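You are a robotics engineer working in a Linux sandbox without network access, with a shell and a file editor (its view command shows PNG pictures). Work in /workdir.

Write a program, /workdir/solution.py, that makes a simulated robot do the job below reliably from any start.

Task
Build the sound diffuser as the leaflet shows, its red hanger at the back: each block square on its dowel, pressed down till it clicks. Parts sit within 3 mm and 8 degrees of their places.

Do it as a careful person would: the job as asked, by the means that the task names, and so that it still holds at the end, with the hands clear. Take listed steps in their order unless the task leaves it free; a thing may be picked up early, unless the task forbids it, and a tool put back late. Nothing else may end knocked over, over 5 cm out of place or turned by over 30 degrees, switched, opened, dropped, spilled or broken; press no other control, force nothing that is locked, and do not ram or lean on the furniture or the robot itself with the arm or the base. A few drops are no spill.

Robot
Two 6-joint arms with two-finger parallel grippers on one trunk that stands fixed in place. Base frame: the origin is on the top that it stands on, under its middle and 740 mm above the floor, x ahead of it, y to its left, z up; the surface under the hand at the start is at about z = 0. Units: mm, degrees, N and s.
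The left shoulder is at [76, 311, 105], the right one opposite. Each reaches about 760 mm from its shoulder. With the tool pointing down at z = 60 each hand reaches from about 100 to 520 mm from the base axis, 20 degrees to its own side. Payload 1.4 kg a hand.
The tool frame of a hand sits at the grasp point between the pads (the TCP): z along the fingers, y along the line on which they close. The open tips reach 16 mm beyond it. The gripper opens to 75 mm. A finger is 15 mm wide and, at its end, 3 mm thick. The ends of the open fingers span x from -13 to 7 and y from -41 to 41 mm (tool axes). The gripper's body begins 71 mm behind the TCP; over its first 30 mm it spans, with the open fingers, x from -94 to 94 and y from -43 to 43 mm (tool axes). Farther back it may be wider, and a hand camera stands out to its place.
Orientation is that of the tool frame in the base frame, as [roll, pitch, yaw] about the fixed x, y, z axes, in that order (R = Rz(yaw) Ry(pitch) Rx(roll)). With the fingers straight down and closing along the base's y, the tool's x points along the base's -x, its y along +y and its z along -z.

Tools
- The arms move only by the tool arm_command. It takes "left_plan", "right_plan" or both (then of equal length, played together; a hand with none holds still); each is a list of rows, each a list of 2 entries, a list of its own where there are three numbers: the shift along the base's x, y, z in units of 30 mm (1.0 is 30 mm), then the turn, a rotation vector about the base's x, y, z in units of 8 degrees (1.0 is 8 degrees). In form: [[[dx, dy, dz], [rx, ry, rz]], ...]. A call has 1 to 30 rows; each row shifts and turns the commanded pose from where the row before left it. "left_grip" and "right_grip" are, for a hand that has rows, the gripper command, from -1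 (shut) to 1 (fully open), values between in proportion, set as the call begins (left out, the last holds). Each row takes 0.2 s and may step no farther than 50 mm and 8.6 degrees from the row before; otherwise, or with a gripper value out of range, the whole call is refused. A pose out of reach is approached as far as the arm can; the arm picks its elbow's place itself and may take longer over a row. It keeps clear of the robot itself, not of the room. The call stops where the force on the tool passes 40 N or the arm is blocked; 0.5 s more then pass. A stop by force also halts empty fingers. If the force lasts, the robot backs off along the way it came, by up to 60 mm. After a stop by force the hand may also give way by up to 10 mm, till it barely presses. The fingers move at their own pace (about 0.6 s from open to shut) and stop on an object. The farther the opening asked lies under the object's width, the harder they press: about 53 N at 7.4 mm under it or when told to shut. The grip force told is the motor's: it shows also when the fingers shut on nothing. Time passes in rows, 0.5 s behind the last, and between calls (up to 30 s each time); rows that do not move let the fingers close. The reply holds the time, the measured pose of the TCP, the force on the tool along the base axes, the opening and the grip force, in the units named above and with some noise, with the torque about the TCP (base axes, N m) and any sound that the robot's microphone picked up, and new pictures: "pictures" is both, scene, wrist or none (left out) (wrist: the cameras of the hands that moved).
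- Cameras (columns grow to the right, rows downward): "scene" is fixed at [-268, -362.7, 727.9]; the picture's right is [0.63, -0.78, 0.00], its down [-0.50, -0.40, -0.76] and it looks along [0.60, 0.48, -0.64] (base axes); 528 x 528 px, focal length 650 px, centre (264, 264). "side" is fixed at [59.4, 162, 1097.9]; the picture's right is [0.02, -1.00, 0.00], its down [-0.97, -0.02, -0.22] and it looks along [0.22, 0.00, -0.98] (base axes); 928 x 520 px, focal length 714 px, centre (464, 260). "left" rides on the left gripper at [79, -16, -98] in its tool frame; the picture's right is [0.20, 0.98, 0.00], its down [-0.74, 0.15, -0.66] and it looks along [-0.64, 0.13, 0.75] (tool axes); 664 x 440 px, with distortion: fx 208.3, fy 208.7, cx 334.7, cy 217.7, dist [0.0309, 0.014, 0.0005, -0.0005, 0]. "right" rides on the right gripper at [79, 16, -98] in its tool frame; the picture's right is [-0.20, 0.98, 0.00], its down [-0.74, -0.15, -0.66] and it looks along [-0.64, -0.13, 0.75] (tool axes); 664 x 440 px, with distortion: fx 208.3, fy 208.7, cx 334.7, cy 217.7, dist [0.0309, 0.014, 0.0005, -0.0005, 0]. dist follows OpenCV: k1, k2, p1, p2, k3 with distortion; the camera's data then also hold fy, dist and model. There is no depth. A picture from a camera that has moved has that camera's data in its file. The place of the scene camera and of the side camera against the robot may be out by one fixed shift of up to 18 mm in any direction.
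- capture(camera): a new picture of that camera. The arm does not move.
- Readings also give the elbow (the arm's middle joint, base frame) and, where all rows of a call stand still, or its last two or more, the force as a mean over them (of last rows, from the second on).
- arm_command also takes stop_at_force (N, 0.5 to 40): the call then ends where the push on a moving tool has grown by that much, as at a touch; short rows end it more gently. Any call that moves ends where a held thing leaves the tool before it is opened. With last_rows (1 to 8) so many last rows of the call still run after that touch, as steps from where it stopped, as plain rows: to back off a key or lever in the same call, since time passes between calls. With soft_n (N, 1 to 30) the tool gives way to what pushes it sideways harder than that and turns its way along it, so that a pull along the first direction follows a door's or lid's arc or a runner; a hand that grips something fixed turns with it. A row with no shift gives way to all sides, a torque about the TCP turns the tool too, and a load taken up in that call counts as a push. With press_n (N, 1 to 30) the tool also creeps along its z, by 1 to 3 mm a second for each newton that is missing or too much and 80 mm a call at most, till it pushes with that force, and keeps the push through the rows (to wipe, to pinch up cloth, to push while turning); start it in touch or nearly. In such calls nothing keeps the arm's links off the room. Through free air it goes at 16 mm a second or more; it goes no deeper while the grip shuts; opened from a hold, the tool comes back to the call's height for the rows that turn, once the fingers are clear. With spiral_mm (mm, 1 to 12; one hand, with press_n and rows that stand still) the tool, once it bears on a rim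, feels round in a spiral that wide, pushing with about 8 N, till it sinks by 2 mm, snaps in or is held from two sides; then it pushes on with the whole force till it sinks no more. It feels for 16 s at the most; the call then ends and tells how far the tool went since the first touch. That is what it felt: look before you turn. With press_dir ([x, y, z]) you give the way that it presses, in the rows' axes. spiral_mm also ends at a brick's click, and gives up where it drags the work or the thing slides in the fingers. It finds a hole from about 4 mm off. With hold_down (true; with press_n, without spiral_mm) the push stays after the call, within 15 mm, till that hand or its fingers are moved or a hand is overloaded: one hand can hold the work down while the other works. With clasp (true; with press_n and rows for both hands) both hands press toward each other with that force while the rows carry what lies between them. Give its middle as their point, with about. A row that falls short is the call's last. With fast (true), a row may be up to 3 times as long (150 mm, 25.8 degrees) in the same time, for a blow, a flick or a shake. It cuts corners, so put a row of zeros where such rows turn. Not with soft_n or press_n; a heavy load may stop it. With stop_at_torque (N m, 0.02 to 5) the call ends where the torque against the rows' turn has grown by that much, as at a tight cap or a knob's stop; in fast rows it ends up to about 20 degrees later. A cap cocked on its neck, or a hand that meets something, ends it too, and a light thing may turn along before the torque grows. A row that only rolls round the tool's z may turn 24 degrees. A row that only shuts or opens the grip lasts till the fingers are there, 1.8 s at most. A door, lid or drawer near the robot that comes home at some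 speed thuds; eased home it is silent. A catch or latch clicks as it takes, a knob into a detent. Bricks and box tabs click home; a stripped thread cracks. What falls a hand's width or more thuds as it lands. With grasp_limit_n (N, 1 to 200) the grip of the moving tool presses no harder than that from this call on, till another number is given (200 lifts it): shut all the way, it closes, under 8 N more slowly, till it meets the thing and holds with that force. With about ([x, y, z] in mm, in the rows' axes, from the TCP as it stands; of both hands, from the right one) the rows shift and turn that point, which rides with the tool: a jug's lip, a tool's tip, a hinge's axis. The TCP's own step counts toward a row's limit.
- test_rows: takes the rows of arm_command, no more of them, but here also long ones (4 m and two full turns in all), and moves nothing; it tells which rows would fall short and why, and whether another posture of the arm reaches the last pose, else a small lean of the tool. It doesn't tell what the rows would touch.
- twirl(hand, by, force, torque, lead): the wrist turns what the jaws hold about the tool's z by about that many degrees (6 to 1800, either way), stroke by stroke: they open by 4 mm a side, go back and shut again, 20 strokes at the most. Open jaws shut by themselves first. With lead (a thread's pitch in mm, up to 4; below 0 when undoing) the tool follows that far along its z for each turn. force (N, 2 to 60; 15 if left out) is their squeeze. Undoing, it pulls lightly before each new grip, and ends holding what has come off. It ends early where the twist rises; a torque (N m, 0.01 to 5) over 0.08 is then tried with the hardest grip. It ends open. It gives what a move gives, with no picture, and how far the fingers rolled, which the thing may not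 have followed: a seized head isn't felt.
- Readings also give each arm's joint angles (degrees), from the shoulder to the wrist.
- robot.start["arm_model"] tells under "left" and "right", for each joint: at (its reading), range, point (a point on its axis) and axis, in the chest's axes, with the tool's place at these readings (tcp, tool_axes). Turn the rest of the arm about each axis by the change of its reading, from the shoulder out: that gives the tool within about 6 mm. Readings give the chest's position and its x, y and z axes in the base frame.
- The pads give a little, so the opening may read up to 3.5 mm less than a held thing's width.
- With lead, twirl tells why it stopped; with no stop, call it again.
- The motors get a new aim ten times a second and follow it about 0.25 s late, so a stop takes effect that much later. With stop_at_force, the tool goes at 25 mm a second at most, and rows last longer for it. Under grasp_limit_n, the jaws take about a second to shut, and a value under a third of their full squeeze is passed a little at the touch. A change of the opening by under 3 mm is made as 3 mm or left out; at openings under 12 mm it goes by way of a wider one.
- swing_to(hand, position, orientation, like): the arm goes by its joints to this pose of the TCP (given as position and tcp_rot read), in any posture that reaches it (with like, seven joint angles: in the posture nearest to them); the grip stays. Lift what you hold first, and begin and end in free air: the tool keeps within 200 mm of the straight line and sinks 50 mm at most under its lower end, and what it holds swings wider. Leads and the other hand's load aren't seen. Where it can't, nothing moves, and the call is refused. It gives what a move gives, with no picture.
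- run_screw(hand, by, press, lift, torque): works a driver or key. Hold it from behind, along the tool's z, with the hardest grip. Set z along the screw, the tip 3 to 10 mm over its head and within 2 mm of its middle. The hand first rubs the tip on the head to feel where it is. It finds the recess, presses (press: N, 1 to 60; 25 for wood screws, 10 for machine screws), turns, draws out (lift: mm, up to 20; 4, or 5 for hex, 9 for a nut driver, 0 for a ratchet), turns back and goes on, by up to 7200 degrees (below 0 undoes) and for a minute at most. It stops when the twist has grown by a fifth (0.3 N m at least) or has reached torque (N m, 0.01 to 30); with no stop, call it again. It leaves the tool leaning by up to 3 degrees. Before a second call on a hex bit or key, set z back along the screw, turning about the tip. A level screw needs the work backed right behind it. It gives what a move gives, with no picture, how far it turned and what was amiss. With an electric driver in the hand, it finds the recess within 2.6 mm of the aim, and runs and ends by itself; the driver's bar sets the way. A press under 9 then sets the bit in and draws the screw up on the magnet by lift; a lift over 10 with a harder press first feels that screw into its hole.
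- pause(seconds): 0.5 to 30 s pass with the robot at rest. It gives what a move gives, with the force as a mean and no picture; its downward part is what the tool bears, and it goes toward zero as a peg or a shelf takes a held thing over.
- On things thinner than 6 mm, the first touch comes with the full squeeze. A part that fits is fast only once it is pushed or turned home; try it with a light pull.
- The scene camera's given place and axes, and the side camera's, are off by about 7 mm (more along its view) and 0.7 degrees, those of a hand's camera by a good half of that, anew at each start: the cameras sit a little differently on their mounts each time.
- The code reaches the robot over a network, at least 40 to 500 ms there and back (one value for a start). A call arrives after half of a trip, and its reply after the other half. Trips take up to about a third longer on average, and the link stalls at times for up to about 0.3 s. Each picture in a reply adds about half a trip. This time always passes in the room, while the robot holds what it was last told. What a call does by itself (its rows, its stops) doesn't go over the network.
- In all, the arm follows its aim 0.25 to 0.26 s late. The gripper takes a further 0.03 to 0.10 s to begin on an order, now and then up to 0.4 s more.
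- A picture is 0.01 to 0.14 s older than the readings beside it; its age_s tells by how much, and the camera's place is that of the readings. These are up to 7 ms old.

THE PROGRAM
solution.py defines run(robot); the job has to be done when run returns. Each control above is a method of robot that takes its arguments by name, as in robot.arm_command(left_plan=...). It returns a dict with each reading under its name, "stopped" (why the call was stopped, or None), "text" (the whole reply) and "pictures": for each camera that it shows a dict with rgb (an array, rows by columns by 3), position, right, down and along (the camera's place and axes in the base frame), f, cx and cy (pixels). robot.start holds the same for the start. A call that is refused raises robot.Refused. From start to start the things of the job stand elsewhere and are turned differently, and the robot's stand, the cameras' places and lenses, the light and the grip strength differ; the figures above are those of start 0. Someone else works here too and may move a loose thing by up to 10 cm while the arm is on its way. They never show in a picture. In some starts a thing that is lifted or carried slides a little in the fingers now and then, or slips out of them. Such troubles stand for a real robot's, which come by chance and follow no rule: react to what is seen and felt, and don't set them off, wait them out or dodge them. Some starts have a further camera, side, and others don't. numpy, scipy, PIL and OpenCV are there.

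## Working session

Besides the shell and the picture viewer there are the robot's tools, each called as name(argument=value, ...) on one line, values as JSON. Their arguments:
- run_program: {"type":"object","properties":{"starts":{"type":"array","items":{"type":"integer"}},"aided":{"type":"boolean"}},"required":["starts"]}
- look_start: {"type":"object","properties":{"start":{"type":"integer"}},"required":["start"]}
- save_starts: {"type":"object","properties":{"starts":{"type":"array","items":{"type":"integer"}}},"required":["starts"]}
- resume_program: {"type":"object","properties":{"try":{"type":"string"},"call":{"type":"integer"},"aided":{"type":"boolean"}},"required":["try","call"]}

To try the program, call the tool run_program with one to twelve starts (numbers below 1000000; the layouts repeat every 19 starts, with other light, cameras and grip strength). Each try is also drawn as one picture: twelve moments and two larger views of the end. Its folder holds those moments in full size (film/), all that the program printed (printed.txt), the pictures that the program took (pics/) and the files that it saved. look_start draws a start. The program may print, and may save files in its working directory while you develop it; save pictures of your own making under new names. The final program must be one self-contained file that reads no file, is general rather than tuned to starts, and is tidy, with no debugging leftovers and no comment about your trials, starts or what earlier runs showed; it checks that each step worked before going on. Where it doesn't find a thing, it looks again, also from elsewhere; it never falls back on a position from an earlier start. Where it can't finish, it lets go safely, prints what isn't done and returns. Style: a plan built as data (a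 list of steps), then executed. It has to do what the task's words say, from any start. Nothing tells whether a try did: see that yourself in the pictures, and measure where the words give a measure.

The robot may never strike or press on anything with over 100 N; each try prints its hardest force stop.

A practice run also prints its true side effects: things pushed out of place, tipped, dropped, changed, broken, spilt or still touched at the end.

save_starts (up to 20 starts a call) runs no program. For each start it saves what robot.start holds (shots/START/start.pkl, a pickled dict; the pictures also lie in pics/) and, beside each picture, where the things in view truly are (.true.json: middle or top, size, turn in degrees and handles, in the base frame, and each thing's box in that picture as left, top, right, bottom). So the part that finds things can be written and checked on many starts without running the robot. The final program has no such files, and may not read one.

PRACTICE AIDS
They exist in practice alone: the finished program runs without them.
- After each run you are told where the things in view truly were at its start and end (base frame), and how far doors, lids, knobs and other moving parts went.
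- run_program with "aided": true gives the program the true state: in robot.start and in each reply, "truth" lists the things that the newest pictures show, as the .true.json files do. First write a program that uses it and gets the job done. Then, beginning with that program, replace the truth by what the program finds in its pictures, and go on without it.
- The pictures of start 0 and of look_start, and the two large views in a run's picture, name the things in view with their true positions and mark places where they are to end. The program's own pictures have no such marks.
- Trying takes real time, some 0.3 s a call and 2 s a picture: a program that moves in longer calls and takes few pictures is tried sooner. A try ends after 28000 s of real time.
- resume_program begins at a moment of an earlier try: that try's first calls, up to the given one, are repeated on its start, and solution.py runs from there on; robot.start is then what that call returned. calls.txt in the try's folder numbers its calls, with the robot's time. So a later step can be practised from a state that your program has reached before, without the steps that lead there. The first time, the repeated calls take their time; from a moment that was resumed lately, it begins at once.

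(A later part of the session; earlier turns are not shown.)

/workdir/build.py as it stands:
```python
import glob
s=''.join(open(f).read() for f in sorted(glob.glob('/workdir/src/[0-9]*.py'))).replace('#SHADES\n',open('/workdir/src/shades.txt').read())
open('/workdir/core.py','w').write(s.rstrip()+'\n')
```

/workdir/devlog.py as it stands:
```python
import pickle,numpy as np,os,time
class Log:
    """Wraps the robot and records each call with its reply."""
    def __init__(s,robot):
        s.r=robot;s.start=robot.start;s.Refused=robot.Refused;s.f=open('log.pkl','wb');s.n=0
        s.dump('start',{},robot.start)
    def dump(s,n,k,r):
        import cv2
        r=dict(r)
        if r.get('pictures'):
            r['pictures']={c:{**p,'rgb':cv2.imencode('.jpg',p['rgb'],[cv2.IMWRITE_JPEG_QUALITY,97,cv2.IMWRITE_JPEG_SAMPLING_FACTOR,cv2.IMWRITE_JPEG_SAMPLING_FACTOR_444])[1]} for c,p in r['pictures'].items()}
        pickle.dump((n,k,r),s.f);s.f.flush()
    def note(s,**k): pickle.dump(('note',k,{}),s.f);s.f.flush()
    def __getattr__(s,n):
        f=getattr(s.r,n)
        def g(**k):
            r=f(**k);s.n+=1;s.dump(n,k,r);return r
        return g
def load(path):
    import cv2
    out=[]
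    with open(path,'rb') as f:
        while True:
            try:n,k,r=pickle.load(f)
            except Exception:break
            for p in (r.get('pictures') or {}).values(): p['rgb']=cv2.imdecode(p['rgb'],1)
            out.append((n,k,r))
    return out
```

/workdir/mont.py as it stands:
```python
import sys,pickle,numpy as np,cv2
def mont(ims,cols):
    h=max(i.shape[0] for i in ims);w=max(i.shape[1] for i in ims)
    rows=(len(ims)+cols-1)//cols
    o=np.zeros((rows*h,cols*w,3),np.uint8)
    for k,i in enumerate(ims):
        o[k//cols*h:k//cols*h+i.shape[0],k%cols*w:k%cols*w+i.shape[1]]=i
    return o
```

```bash
cd /workdir && grep -v '^right_\|^chest\|^left_' runs/009_start0/printed.txt | cut -c1-420 | head -90; python3 - <<'E'
from devlog import load
L=load('/workdir/runs/009_start0/log.pkl')
for i,(n,k,r) in enumerate(L):
    if r.get('stopped') or 'spiral_mm' in k:print(i,{a:b for a,b in k.items() if 'plan' not in a},r['text'][:330].replace('\n',' | '))
E
```

```text
panel [280.3 185.9   0.1] -90.36740815648285
agree (0, 0.0) [292.1 397.5  11.7]
   settle [-319.3   56.7 -393.4   99.2 -131.1   73.4] dq [  427.7   310.8    18.5 -1536.2  -290.1   531.5]
   settle [-318.6   57.2 -393.5   98.7 -130.6   72.4] dq [  427.1   309.5    19.3 -1532.9  -285.2   523.6]
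   settle [-318.9   56.9 -392.5   98.9 -129.8   71.6] dq [  427.3   308.4    18.3 -1532.3  -284.8   513.6]
   settle [-318.7   56.5 -392.6   99.  -128.9   70.9] dq [  427.    308.3    18.  -1532.5  -283.7   503.5]
   settle [-318.3   55.7 -393.    99.1 -127.9   70.2] dq [  426.7   308.6    17.5 -1532.8  -283.8   492.9]
   settle [-318.4   55.5 -427.    99.2 -127.    68.9] dq [  426.4   367.9    -8.  -1568.3  -280.8   478.8]
   settle [-318.1   55.7 -427.    99.1 -126.2   68.1] dq [  426.3   367.5    -8.2 -1567.7  -278.7   468.9]
   settle [-318.1   55.3 -426.5   99.  -125.5   67.3] dq [  425.8   366.6    -8.3 -1567.1  -276.8   459.8]
   settle [-318.1   55.  -426.3   99.2 -124.8   66.7] dq [  426.    366.5    -9.1 -1567.7  -277.    451.2]
   settle [-317.6   53.8 -426.2   99.1 -123.9   65.6] dq [  424.1   366.1    -9.2 -1567.3  -273.2   439.7]
down pose [605.6 359.5 437.5] lead [ 0.9  1.5 -1.4 -1.2 -1.3  1.1] F [-1.0, -1.1, 1.2] M [-0.03, 0.03, -0.01] w 61.9 0.1 stop None {'clock': 72.8}
shut pose [605.6 359.6 437.4] lead [ 0.9  1.5 -1.4 -1.2 -1.3  0.8] F [0.5, -0.5, 0.7] M [-0.04, 0.03, 0.01] w 0.0 39.1 stop None {'clock': 74.8}
in hand [-159.6 -115.4 -492. ]
lifted pose [610.4 360.1 495.6] lead [ 0.9 -0.4 -1.3 -0.4 -1.2  0.7] F [-0.3, -1.4, -0.8] M [-0.02, -0.05, 0.01] w 0.0 39.4 stop None {'clock': 76.9}
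agree (0, 0.0) (0, 0.0) in hand [-159.6    0.  -492. ] [0. 0. 0. 0. 0. 0.]
   settle [ 15.5  -4.  -79.8  12.6  28.2   2.5] dq [ 18.5 191.2 -69.   69.5  86.3 201.8]
   settle [  6.5   1.1 -78.3  12.1  27.3   1.1] dq [ 18.4 178.8 -54.3  58.6  71.1 199.6]
   settle [ -2.9   6.3 -78.9  11.8  26.1  -0.4] dq [ 19.4 164.9 -36.1  41.3  56.4 198.4]
   settle [-14.1  13.2 -81.2  11.6  24.4  -2. ] dq [ 22.  149.9 -15.3  18.   38.9 198.5]
   settle [-17.6  13.9 -80.5  11.6  24.1  -2.3] dq [ 22.3 142.3  -4.8  11.5  35.6 198.4]
in hand [0. 0. 0. 0. 0. 0.]
   settle [-21.7  15.8 -80.   11.5  23.6  -2.8] dq [ 22.9 135.3   4.2   4.2  29.8 197.9]
   settle [-27.   19.  -81.8  11.3  23.2  -3.6] dq [ 23.8 131.6  13.3  -5.5  21.3 198.4]
   settle [-29.3  20.1 -80.6  11.   23.1  -4.1] dq [ 22.6 129.9  14.2  -5.6  16.6 197.7]
   settle [-30.2  21.6 -81.   11.   23.   -4.3] dq [ 23.6 130.1  14.   -6.5  14.3 198.5]
   settle [-32.9  23.1 -79.8  10.8  23.1  -4.6] dq [ 24.  127.   18.9  -7.5  10.2 198.7]
truth [{'name': 'cream diffuser block', 'centre': [291.0, 465.0, 21.0], 'size': [40.0, 40.0, 30.0], 'yaw': -90.0, 'tilt': 0, 'foot_top_z': [6.0, 36.0]}] [353.8 226.6 116.2] [{'name': 'diffuser panel', 'centre': [294.0, 184.0, 14.0], 'size': [266.0, 168.0, 28.0], 'yaw': -90.0, 'tilt': 0, 'foot_top_z': [0.0, 28.0]}] [294.3 185.8   0.1]
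z11 pose [704.6 604.9  61. ] lead [ 0.9  1.5  1.4 -1.1  0.9  1.2] F [-7.4, -2.3, 8.5] M [-0.88, 0.59, -0.33] w 0.0 39.0 stop None {'clock': 96.1, 'stops so far': 1}
    off seat [ 42.  -27.1  89.4 -10.  -23.8   5.5]
z7 pose [706.2 606.6  61.6] lead [ 0.9  1.5  1.4 -1.1 -1.3  1.2] F [-6.9, -2.6, 10.3] M [-0.99, 0.7, -0.42] w 0.0 39.5 stop None {'clock': 97.7, 'stops so far': 1}
    off seat [ 50.7 -31.8  85.3  -9.3 -24.2   6.4]
z3 pose [707.9 607.9  61.7] lead [ 0.9  1.5  1.4 -1.1 -1.3  1.2] F [-9.0, -2.8, 12.0] M [-1.25, 0.83, -0.46] w 0.0 39.1 stop None {'clock': 99.3, 'stops so far': 1}
    off seat [ 57.  -34.8  81.8  -8.9 -24.5   7. ]
z-1 pose [709.9 608.9  61.7] lead [ 0.9  1.5  1.4 -1.1 -1.3  1.2] F [-9.2, -3.1, 14.2] M [-1.39, 0.98, -0.57] w 0.0 39.5 stop None {'clock': 100.9, 'stops so far': 1}
    off seat [ 65.5 -39.3  78.6  -8.3 -24.7   7.8]
spiral pose [720.  612.9  58.6] lead [0. 0. 0. 0. 0. 0.] F [-2.3, 0.4, 0.4] M [-0.06, 0.01, 0.06] w 0.0 39.2 stop stopped in row 3 (left hand): it sank and bears again, or is held from two sides; the commanded pose is now the measured one {'clock': 112.2, 'the left tool went since the first touch': [10.1, 2.8, -8.3], 'stops so far': 1, 'stopped in row 3 (left hand)': 'it sank and bears again, or is held from two side
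    off seat [ 55.1 -14.5 105.6 -13.7 -24.6   5.9]
rees)
left joints allow a turn about the tool's z of: [0.0, -230.0]
the left tool went since the first touch: [10.1, 2.8, -8.3]
stops so far: 1
stopped in row 3 (left hand): it sank and bears again, or is held from two sides; the commanded pose is now the measured one
rest pose [720.1 613.   59. ] lead [-0.   0.   0.  -0.   0.1 -0. ] F [-2.2, 0.1, 0.7] M [-0.12, 0.0, 0.04] w 0.0 39.7 stop None {'clock': 113.6, 'stops so far': 1}
    off seat [ 54.6 -13.8 106.  -13.7 -24.6   5.8]
open pose [725.3 611.   75. ] lead [0.2 0.4 1.3 0.3 0.5 0.6] F [-0.2, -0.2, 1.2] M [-0.19, 0.03, 0.08] w 55.4 0.1 stop None {'clock': 116.0, 'stops so far': 1}
    off seat [ 54.7 -13.  108.3 -13.9 -26.8   5.1]
up pose [724.5 610.2 102. ] lead [ 0.3 -1.5 -0.7 -1.1  0.3  0.5] F [-0.5, -0.3, -0.9] M [-0.02, -0.04, -0.01] w 55.4 0.1 stop None {'clock': 117.8, 'stops so far': 1}
    off seat [ 56.2 -13.3 154.2 -14.5 -24.4   5.6]
  up err [ -0.8  -0.8 -18.   -0.7   2.4   0. ]
truth [{'name': 'cream diffuser block', 'centre': [291.0, 465.0, 21.0], 'size': [40.0, 40.0, 30.0], 'yaw': -90.0, 'tilt': 0, 'foot_top_z': [6.0, 36.0]}] [322.7 248.7  25.1]
agree (44, 0.9545454545454546) [293.  467.8  16.1]
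   settle [ 3.2  3.2 -2.7  2.2  0.1  0.7] dq [-10.2  -1.3   8.6 -22.7  21.4 -11.8]
   settle [2.6 1.9 2.8 1.1 0.2 0.1] dq [-6.5  0.  -6.  -0.5 11.5 -4.3]
   settle [ 2.3  1.9  2.7  0.6 -0.3 -0.1] dq [-1.2 -0.3 -5.3 -0.4  2.2  0.9]
   settle [ 0.7 -0.8 -0.1 -0.1 -0.2  0.1] dq [-1.2 -0.6  1.  -1.7 -1.  -2.7]
   settle [0.4 2.4 1.5 0.7 0.2 0.2] dq [-0.9  0.  -3.4 -0.2  7.5 -1.2]
   settle [ 3.1  0.4  4.7  0.5 -0.9 -0.1] dq [-2.1 -7.6 -2.4 -0.8 -1.5 -1.8]
   settle [ 0.7  2.9  3.9  0.9 -0.2  0.4] dq [ 0.  -5.6 -3.3  0.7  6.9 -2.2]
   settle [-0.6  1.   0.4  0.5  0.3  0.2] dq [-1.4 -0.3 -0.8  0.6  6.6 -1.8]
   settle [-1.   0.3 -0.6  0.1  0.3  0.2] dq [-0.1  0.9  0.1  1.   3.2 -1. ]
   settle [ 0.1 -0.4  2.4  0.2 -0.5  0. ] dq [-0.1 -6.6  1.4  0.3 -1.1 -0.6]
down pose [289.  464.   27.8] lead [-0.9 -1.5  0.5  0.3  0.  -1.1] F [0.8, 1.4, -0.3] M [0.02, 0.02, -0.01] w 61.6 0.1 stop None {'clock': 143.3, 'stops so far': 1}
shut pose [288.8 463.6  27.6] lead [-0.8 -1.4  0.4  0.4  0.1 -1.2] F [1.5, 2.7, 0.3] M [0.03, 0.01, -0.02] w 39.2 53.0 stop None {'clock': 145.1, 'stops so far': 1}
in hand [-0.1  4.2 12.2]
lifted pose [287.5 461.2  95.5] lead [-0.6 -1.1 -1.4  0.7 -0.1 -0.9] F [0.3, 1.3, -1.6] M [0.04, 0.02, -0.02] w 39.2 52.6 stop None {'clock': 147.2, 'stops so far': 1}
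agree (20, 0.2) (93, 0.7419354838709677) in hand [ 0.3  0.  12.3] [ 0.5  0.   0.1  0.  -0.2 -0. ]
   settle [ 3.6 -1.6 -5.1 -0.1 -0.3  0.2] dq [ -0.3   9.2   5.9 -18.2   0.8  -2.3]
   settle [ 3.5 -1.5 -4.7 -0.1 -0.3  0.2] dq [ -0.1   8.6   5.4 -17.1   0.8  -2.2]
   settle [ 3.6 -1.6 -4.3 -0.1 -0.3  0.2] dq [ -0.3   8.7   4.4 -16.2   0.8  -2.3]
   settle [ 4.2 -1.5 -2.5 -0.3 -0.7  0.1] dq [  0.6   3.8   4.4 -15.8   0.3  -0.9]
   settle [ 3.9 -1.4 -2.5 -0.2 -0.6  0.2] dq [  0.3   4.6   3.6 -14.5   0.9  -1.3]
in hand [ 0.6  0.  -0.   0.1 -0.1 -0.1]
   settle [ 3.5 -1.4 -4.5 -0.2 -0.3  0.2] dq [  0.4   7.9   5.5 -16.8   0.4  -1.6]
   settle [ 3.1 -1.2 -4.2 -0.2 -0.2  0.2] dq [  0.9   7.7   4.7 -15.1  -0.2  -1.3]
   settle [-0.4 -2.  -3.6 -0.3  0.3 -0.2] dq [-1.8  4.9  4.6 -8.  -3.5 -0.6]
   settle [ 0.  -0.3 -3.3  0.   0.3  0.1] dq [ 0.2  5.2  3.5 -6.  -0.7 -0.7]
   settle [ 0.2 -0.4 -2.9  0.   0.2  0.1] dq [-0.3  4.4  3.3 -5.9 -0.2 -1. ]
truth [{'name': 'cream diffuser block', 'centre': [266.0, 207.0, 40.0], 'size': [40.0, 40.0, 30.0], 'yaw': -91.0, 'tilt': 20, 'foot_top_z': [18.0, 61.0]}] [280.3 206.9  44.1] [{'name': 'diffuser panel', 'centre': [294.0, 184.0, 14.0], 'size': [266.0, 168.0, 28.0], 'yaw': -90.0, 'tilt': 0, 'foot_top_z': [0.0, 28.0]}] [294.8 185.4   0.1]
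z11 pose [277.7 207.7  60.1] lead [0. 0. 0. 0. 0. 0.] F [-1.4, 0.1, 2.7] M [0.04, 0.02, 0.02] w 38.9 52.7 stop stopped in row 3 (left hand): the force on the tool passed its limit at 44 N (the readings are from after the stop); the commanded pose is now the measured one {'clock': 170.6, 'stops so far': '2, the hardest at 44 N', 'stopped in row 3 (left hand)': 'the force on the tool passed its limit at 44 N (the readi
    off seat [ 0.8  0.9 23.5 -0.  -0.9 -0.1]
z7 pose [276.9 207.9  57.5] lead [-0.1  1.5  1.4 -1.1 -0.9 -0.7] F [-4.0, 3.0, 23.0] M [0.07, 0.12, -0.01] w 38.9 52.9 stop None {'clock': 172.6, 'stops so far': '2, the hardest at 44 N'}
    off seat [-0.3  1.1 20.8  0.1 -0.3 -0. ]
z3 pose [275.6 208.6  54.9] lead [-0.2  1.5  1.4 -1.1 -0.9 -0.8] F [-9.8, 4.2, 36.7] M [0.14, 0.21, 0.0] w 38.9 52.9 stop None {'clock': 174.6, 'stops so far': '2, the hardest at 44 N'}
    off seat [-1.7  1.8 18.2  0.1 -0.2 -0. ]
z-1 pose [277.4 208.3  60.3] lead [0. 0. 0. 0. 0. 0.] F [-1.0, 0.5, 2.4] M [0.0, -0.02, 0.0] w 38.9 52.9 stop stopped in row 3 (left hand): the force on the tool passed its limit at 45 N (the readings are from after the stop); the commanded pose is now the measured one {'clock': 175.8, 'stops so far': '3, the hardest at 45 N', 'stopped in row 3 (left hand)': 'the force on the tool passed its limit at 45 N (the readin
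    off seat [ 0.6  1.4 23.7 -0.2 -1.2 -0. ]
press8 pose [277.3 208.2  60.3] lead [ 0.   0.  -0.   0.   0.  -0.1] F [-2.2, 2.0, 9.8] M [0.01, 0.05, -0.01] w 38.9 53.1 stop None {'clock': 179.1, 'stops so far': '3, the hardest at 45 N'}
    off seat [ 0.5  1.3 23.7 -0.2 -1.2 -0.1]
54 {} clock: 89.8 | left_position: [703.4, 602.2, 62.6] | left_tcp_rot: [109.2, -28.6, 110.0] | left_wrist_force: [0.3, 0.0, 0.1] | left_ft_torque: [0.0, 0.0, -0.03] | left_gripper_width: 0.0 | left_grasp_force: 39.4 | left_joint angles: [-19.9, 62.9, 0.0, 67.7, -23.6, 99.1, -117.2] | left_elbow: [300.0, 387.1, 225.0] | left hand out of reach, approach
66 {'press_n': 25, 'press_dir': [0, 0, -1], 'spiral_mm': 5} clock: 112.2 | left_position: [720.1, 615.7, 59.2] | left_tcp_rot: [109.0, -25.5, 112.0] | left_wrist_force: [-2.3, 0.4, 0.4] | left_mean force: [-1.24, 0.53, 12.02] | left_ft_torque: [-0.06, 0.01, 0.06] | left_gripper_width: 0.0 | left_grasp_force: 39.2 | left_joint angles: [-20.3, 69.0, 0.0, 55.3, -17.0, 99.7, -113.8] | left_elbow: [310.1, 391.
103 {} clock: 170.6 | left_position: [276.5, 205.2, 60.1] | left_tcp_rot: [-177.3, 19.3, -178.5] | left_wrist_force: [-1.4, 0.1, 2.7] | left_ft_torque: [0.04, 0.02, 0.02] | left_gripper_width: 38.9 | left_grasp_force: 52.7 | left_joint angles: [23.2, -15.1, 0.0, 132.2, 44.1, 95.4, 23.3] | left_elbow: [15.0, 318.9, 360.0] | right_position: [398.5, -295.8
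106 {} clock: 175.8 | left_position: [276.2, 205.8, 60.3] | left_tcp_rot: [-177.1, 19.6, -178.4] | left_wrist_force: [-1.0, 0.5, 2.4] | left_ft_torque: [0.0, -0.02, 0.0] | left_gripper_width: 38.9 | left_grasp_force: 52.9 | left_joint angles: [23.2, -15.4, 0.0, 132.5, 43.8, 95.4, 23.3] | left_elbow: [14.1, 320.0, 360.0] | right_position: [398.5, -295.8,
```

```bash
cd /workdir && ls runs/009_start0/pics | grep -v json | tr '\n' ' '; python3 - <<'E'
from dv import *
L=load('runs/009_start0/log.pkl')
ims=[]
for i,(n,k,r) in enumerate(L):
    if n=='capture' and i>70:
        ims.append(np.clip(r['pictures']['left']['rgb'][:,:,::-1]*1.4,0,255).astype('u1'));print(i,[(t['centre'],t['yaw'],t['tilt']) for t in r['truth'] if 'cream' in t['name']])
cv2.imwrite('tmp/a.png',mont(ims[:9],3))
E
```

```text
000_left.png 000_right.png 000_scene.png 000_side.png 003_left.png 006_left.png 009_left.png 011_left.png 014_left.png 016_left.png 019_left.png 021_left.png 026_left.png 058_left.png 065_left.png 072_left.png 073_left.png 079_left.png 083_left.png 086_left.png 087_left.png 091_left.png 109_left.png 116_left.png 123_left.png 124_left.png 129_left.png 137_left.png 140_left.png 141_left.png 71 [([302.0, -18.0, 21.0], -89.0, 0), ([291.0, 465.0, 21.0], -90.0, 0)]
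72 [([302.0, -18.0, 21.0], -89.0, 0), ([291.0, 465.0, 21.0], -90.0, 0)]
74 [([302.0, -18.0, 21.0], -89.0, 0), ([291.0, 465.0, 21.0], -90.0, 0)]
89 [([302.0, -18.0, 21.0], -89.0, 0), ([264.0, 207.0, 38.0], -90.0, 29)]
95 [([302.0, -18.0, 21.0], -89.0, 0), ([264.0, 207.0, 38.0], -90.0, 29)]
101 [([302.0, -18.0, 21.0], -89.0, 0), ([266.0, 207.0, 40.0], -91.0, 20)]
102 [([302.0, -18.0, 21.0], -89.0, 0), ([266.0, 207.0, 40.0], -91.0, 20)]
107 [([302.0, -18.0, 21.0], -89.0, 0), ([266.0, 206.0, 40.0], -91.0, 20)]
113 [([302.0, -18.0, 21.0], -89.0, 0), ([266.0, 206.0, 40.0], -91.0, 21)]
116 [([302.0, -18.0, 21.0], -89.0, 0), ([261.0, 207.0, 36.0], -96.0, 26)]
117 [([302.0, -18.0, 21.0], -89.0, 0), ([261.0, 207.0, 36.0], -96.0, 26)]
```

View /workdir/tmp/a.png

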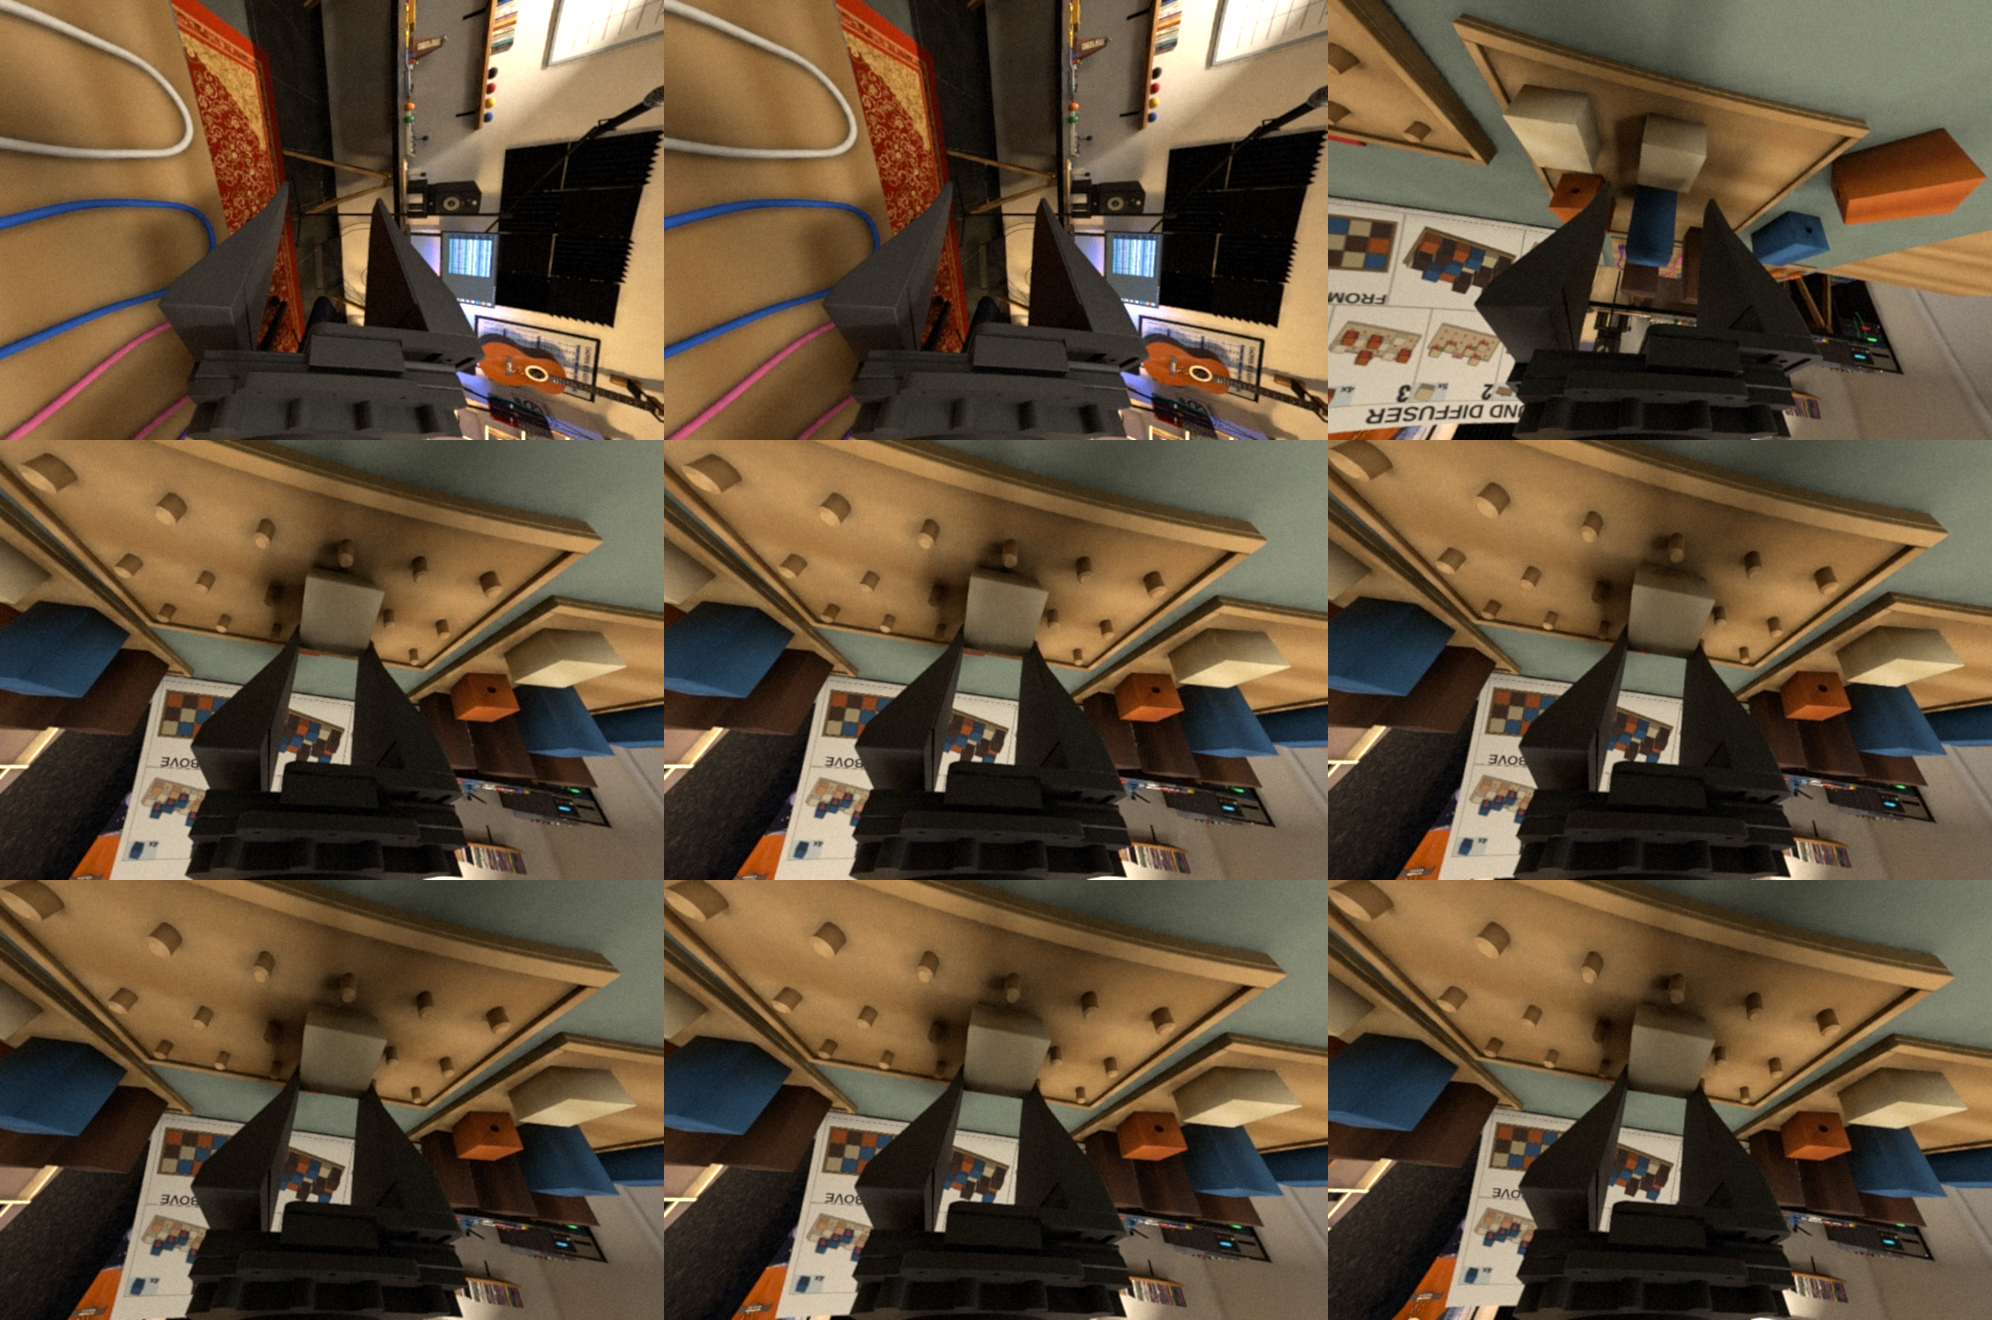

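```bash
cd /workdir && python3 - <<'E'
from dv import *
L=load('runs/009_start0/log.pkl')
for i,(n,k,r) in enumerate(L):
    if 72<i<104 and n=='arm_command':print(i,len(k['left_plan']),k.get('left_grip'),r['left_position'],r['left_tcp_rot'],r['left_gripper_width'],r['left_wrist_force'],[(t['centre'],t['yaw'],t['tilt']) for t in r.get('truth',[]) if 'cream' in t['name']][1:],[x for x in r if not x.startswith(('left','right','chest'))])
E
```

```text
73 27 0.6533333333333333 [288.2, 462.6, 72.6] [-177.3, 21.2, -178.3] 61.6 [0.2, 0.6, 0.5] [([291.0, 465.0, 21.0], -90.0, 0)] ['stopped', 'text', 'clock', 'stops so far', 'truth', 'pictures']
75 4 None [288.9, 464.0, 67.1] [-178.4, 21.3, -178.1] 61.6 [0.6, 1.6, 0.6] [([291.0, 465.0, 21.0], -90.0, 0)] ['stopped', 'text', 'clock', 'stops so far', 'truth', 'pictures']
76 4 None [289.1, 463.9, 67.1] [-179.0, 20.8, -178.1] 61.6 [-1.1, 0.0, -0.5] [([291.0, 465.0, 21.0], -90.0, 0)] ['stopped', 'text', 'clock', 'stops so far', 'truth', 'pictures']
77 4 None [290.7, 466.6, 69.9] [-179.7, 21.0, -178.6] 61.6 [-0.4, 0.2, -1.3] [([291.0, 465.0, 21.0], -90.0, 0)] ['stopped', 'text', 'clock', 'stops so far', 'truth', 'pictures']
78 4 None [291.0, 463.4, 68.3] [-178.8, 21.3, -178.4] 61.6 [0.9, 0.3, 0.6] [([291.0, 465.0, 21.0], -90.0, 0)] ['stopped', 'text', 'clock', 'stops so far', 'truth', 'pictures']
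79 4 None [291.0, 463.8, 68.5] [-178.9, 21.2, -178.4] 61.6 [-0.9, -0.4, -1.7] [([291.0, 465.0, 21.0], -90.0, 0)] ['stopped', 'text', 'clock', 'stops so far', 'truth', 'pictures']
80 6 None [288.7, 465.7, 30.0] [-179.1, 20.2, -178.2] 61.6 [0.1, 0.5, 1.0] [([291.0, 465.0, 21.0], -90.0, 0)] ['stopped', 'text', 'clock', 'stops so far', 'truth', 'pictures']
81 4 None [291.1, 463.2, 30.8] [-178.6, 20.9, -178.5] 61.6 [1.8, 0.4, -1.8] [([291.0, 465.0, 21.0], -90.0, 0)] ['stopped', 'text', 'clock', 'stops so far', 'truth', 'pictures']
82 4 None [292.3, 465.1, 34.4] [-179.1, 21.5, -178.5] 61.6 [-0.5, 0.3, -0.6] [([291.0, 465.0, 21.0], -90.0, 0)] ['stopped', 'text', 'clock', 'stops so far', 'truth', 'pictures']
83 4 None [292.7, 465.8, 35.3] [-179.5, 21.5, -178.6] 61.6 [0.1, 0.0, -0.8] [([291.0, 465.0, 21.0], -90.0, 0)] ['stopped', 'text', 'clock', 'stops so far', 'truth', 'pictures']
84 4 None [291.6, 466.5, 32.3] [-179.4, 20.7, -178.4] 61.6 [-0.6, -1.2, 0.2] [([291.0, 465.0, 21.0], -90.0, 0)] ['stopped', 'text', 'clock', 'stops so far', 'truth', 'pictures']
85 4 None [290.3, 462.6, 30.7] [-178.3, 20.7, -178.2] 61.6 [0.8, 1.4, -0.3] [([291.0, 465.0, 21.0], -90.0, 0)] ['stopped', 'text', 'clock', 'stops so far', 'truth', 'pictures']
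86 4 -1.0 [290.1, 462.2, 30.5] [-178.3, 20.7, -178.3] 39.2 [1.5, 2.7, 0.3] [([291.0, 462.0, 22.0], -91.0, 1)] ['stopped', 'text', 'clock', 'stops so far', 'truth', 'pictures']
87 7 None [288.2, 459.3, 98.5] [-178.2, 20.5, -178.2] 39.2 [0.3, 1.3, -1.6] [([288.0, 460.0, 89.0], -91.0, 1)] ['stopped', 'text', 'clock', 'stops so far', 'truth', 'pictures']
88 14 None [272.8, 205.9, 61.6] [-177.3, 18.5, -178.7] 38.9 [-1.8, 1.4, 3.6] [([264.0, 207.0, 38.0], -90.0, 29)] ['stopped', 'text', 'clock', 'stops so far', 'truth', 'pictures']
90 4 None [272.9, 205.8, 61.2] [-177.3, 18.5, -178.7] 38.9 [-2.5, 1.5, 13.8] [([264.0, 207.0, 38.0], -90.0, 29)] ['stopped', 'text', 'clock', 'stops so far', 'truth', 'pictures']
91 4 None [272.8, 205.9, 60.8] [-177.3, 18.5, -178.7] 38.9 [-4.3, 2.0, 17.7] [([264.0, 207.0, 38.0], -90.0, 29)] ['stopped', 'text', 'clock', 'stops so far', 'truth', 'pictures']
92 4 None [272.5, 205.7, 59.0] [-177.5, 18.1, -178.7] 38.9 [-5.9, 4.2, 19.2] [([264.0, 207.0, 38.0], -90.0, 29)] ['stopped', 'text', 'clock', 'stops so far', 'truth', 'pictures']
93 4 None [272.7, 205.6, 59.0] [-177.4, 18.2, -178.7] 38.9 [-7.9, 3.5, 22.3] [([264.0, 207.0, 38.0], -90.0, 29)] ['stopped', 'text', 'clock', 'stops so far', 'truth', 'pictures']
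94 4 None [272.8, 205.6, 58.3] [-177.5, 18.1, -178.7] 38.9 [-7.4, 2.5, 24.8] [([264.0, 207.0, 38.0], -90.0, 29)] ['stopped', 'text', 'clock', 'stops so far', 'truth', 'pictures']
96 4 None [273.1, 205.4, 58.0] [-177.5, 18.2, -178.7] 38.9 [-9.2, 4.3, 29.2] [([264.0, 207.0, 38.0], -90.0, 29)] ['stopped', 'text', 'clock', 'stops so far', 'truth', 'pictures']
97 4 None [276.4, 206.2, 57.3] [-177.6, 18.7, -178.3] 38.9 [-10.8, 4.7, 30.1] [([266.0, 207.0, 39.0], -91.0, 22)] ['stopped', 'text', 'clock', 'stops so far', 'truth', 'pictures']
98 4 None [276.0, 204.6, 57.0] [-177.3, 18.7, -178.5] 38.9 [-10.6, 5.6, 32.6] [([266.0, 207.0, 40.0], -91.0, 21)] ['stopped', 'text', 'clock', 'stops so far', 'truth', 'pictures']
99 4 None [275.9, 204.7, 56.6] [-177.3, 18.6, -178.5] 38.9 [-10.6, 5.2, 35.5] [([266.0, 207.0, 40.0], -91.0, 20)] ['stopped', 'text', 'clock', 'stops so far', 'truth', 'pictures']
100 4 None [275.5, 204.7, 55.8] [-177.4, 18.5, -178.5] 38.9 [-12.1, 4.9, 36.1] [([266.0, 207.0, 40.0], -91.0, 20)] ['stopped', 'text', 'clock', 'stops so far', 'truth', 'pictures']
103 5 None [276.5, 205.2, 60.1] [-177.3, 19.3, -178.5] 38.9 [-1.4, 0.1, 2.7] [([266.0, 207.0, 40.0], -91.0, 20)] ['stopped', 'text', 'clock', 'stops so far', 'stopped in row 3 (left hand)', 'truth', 'pictures']
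```

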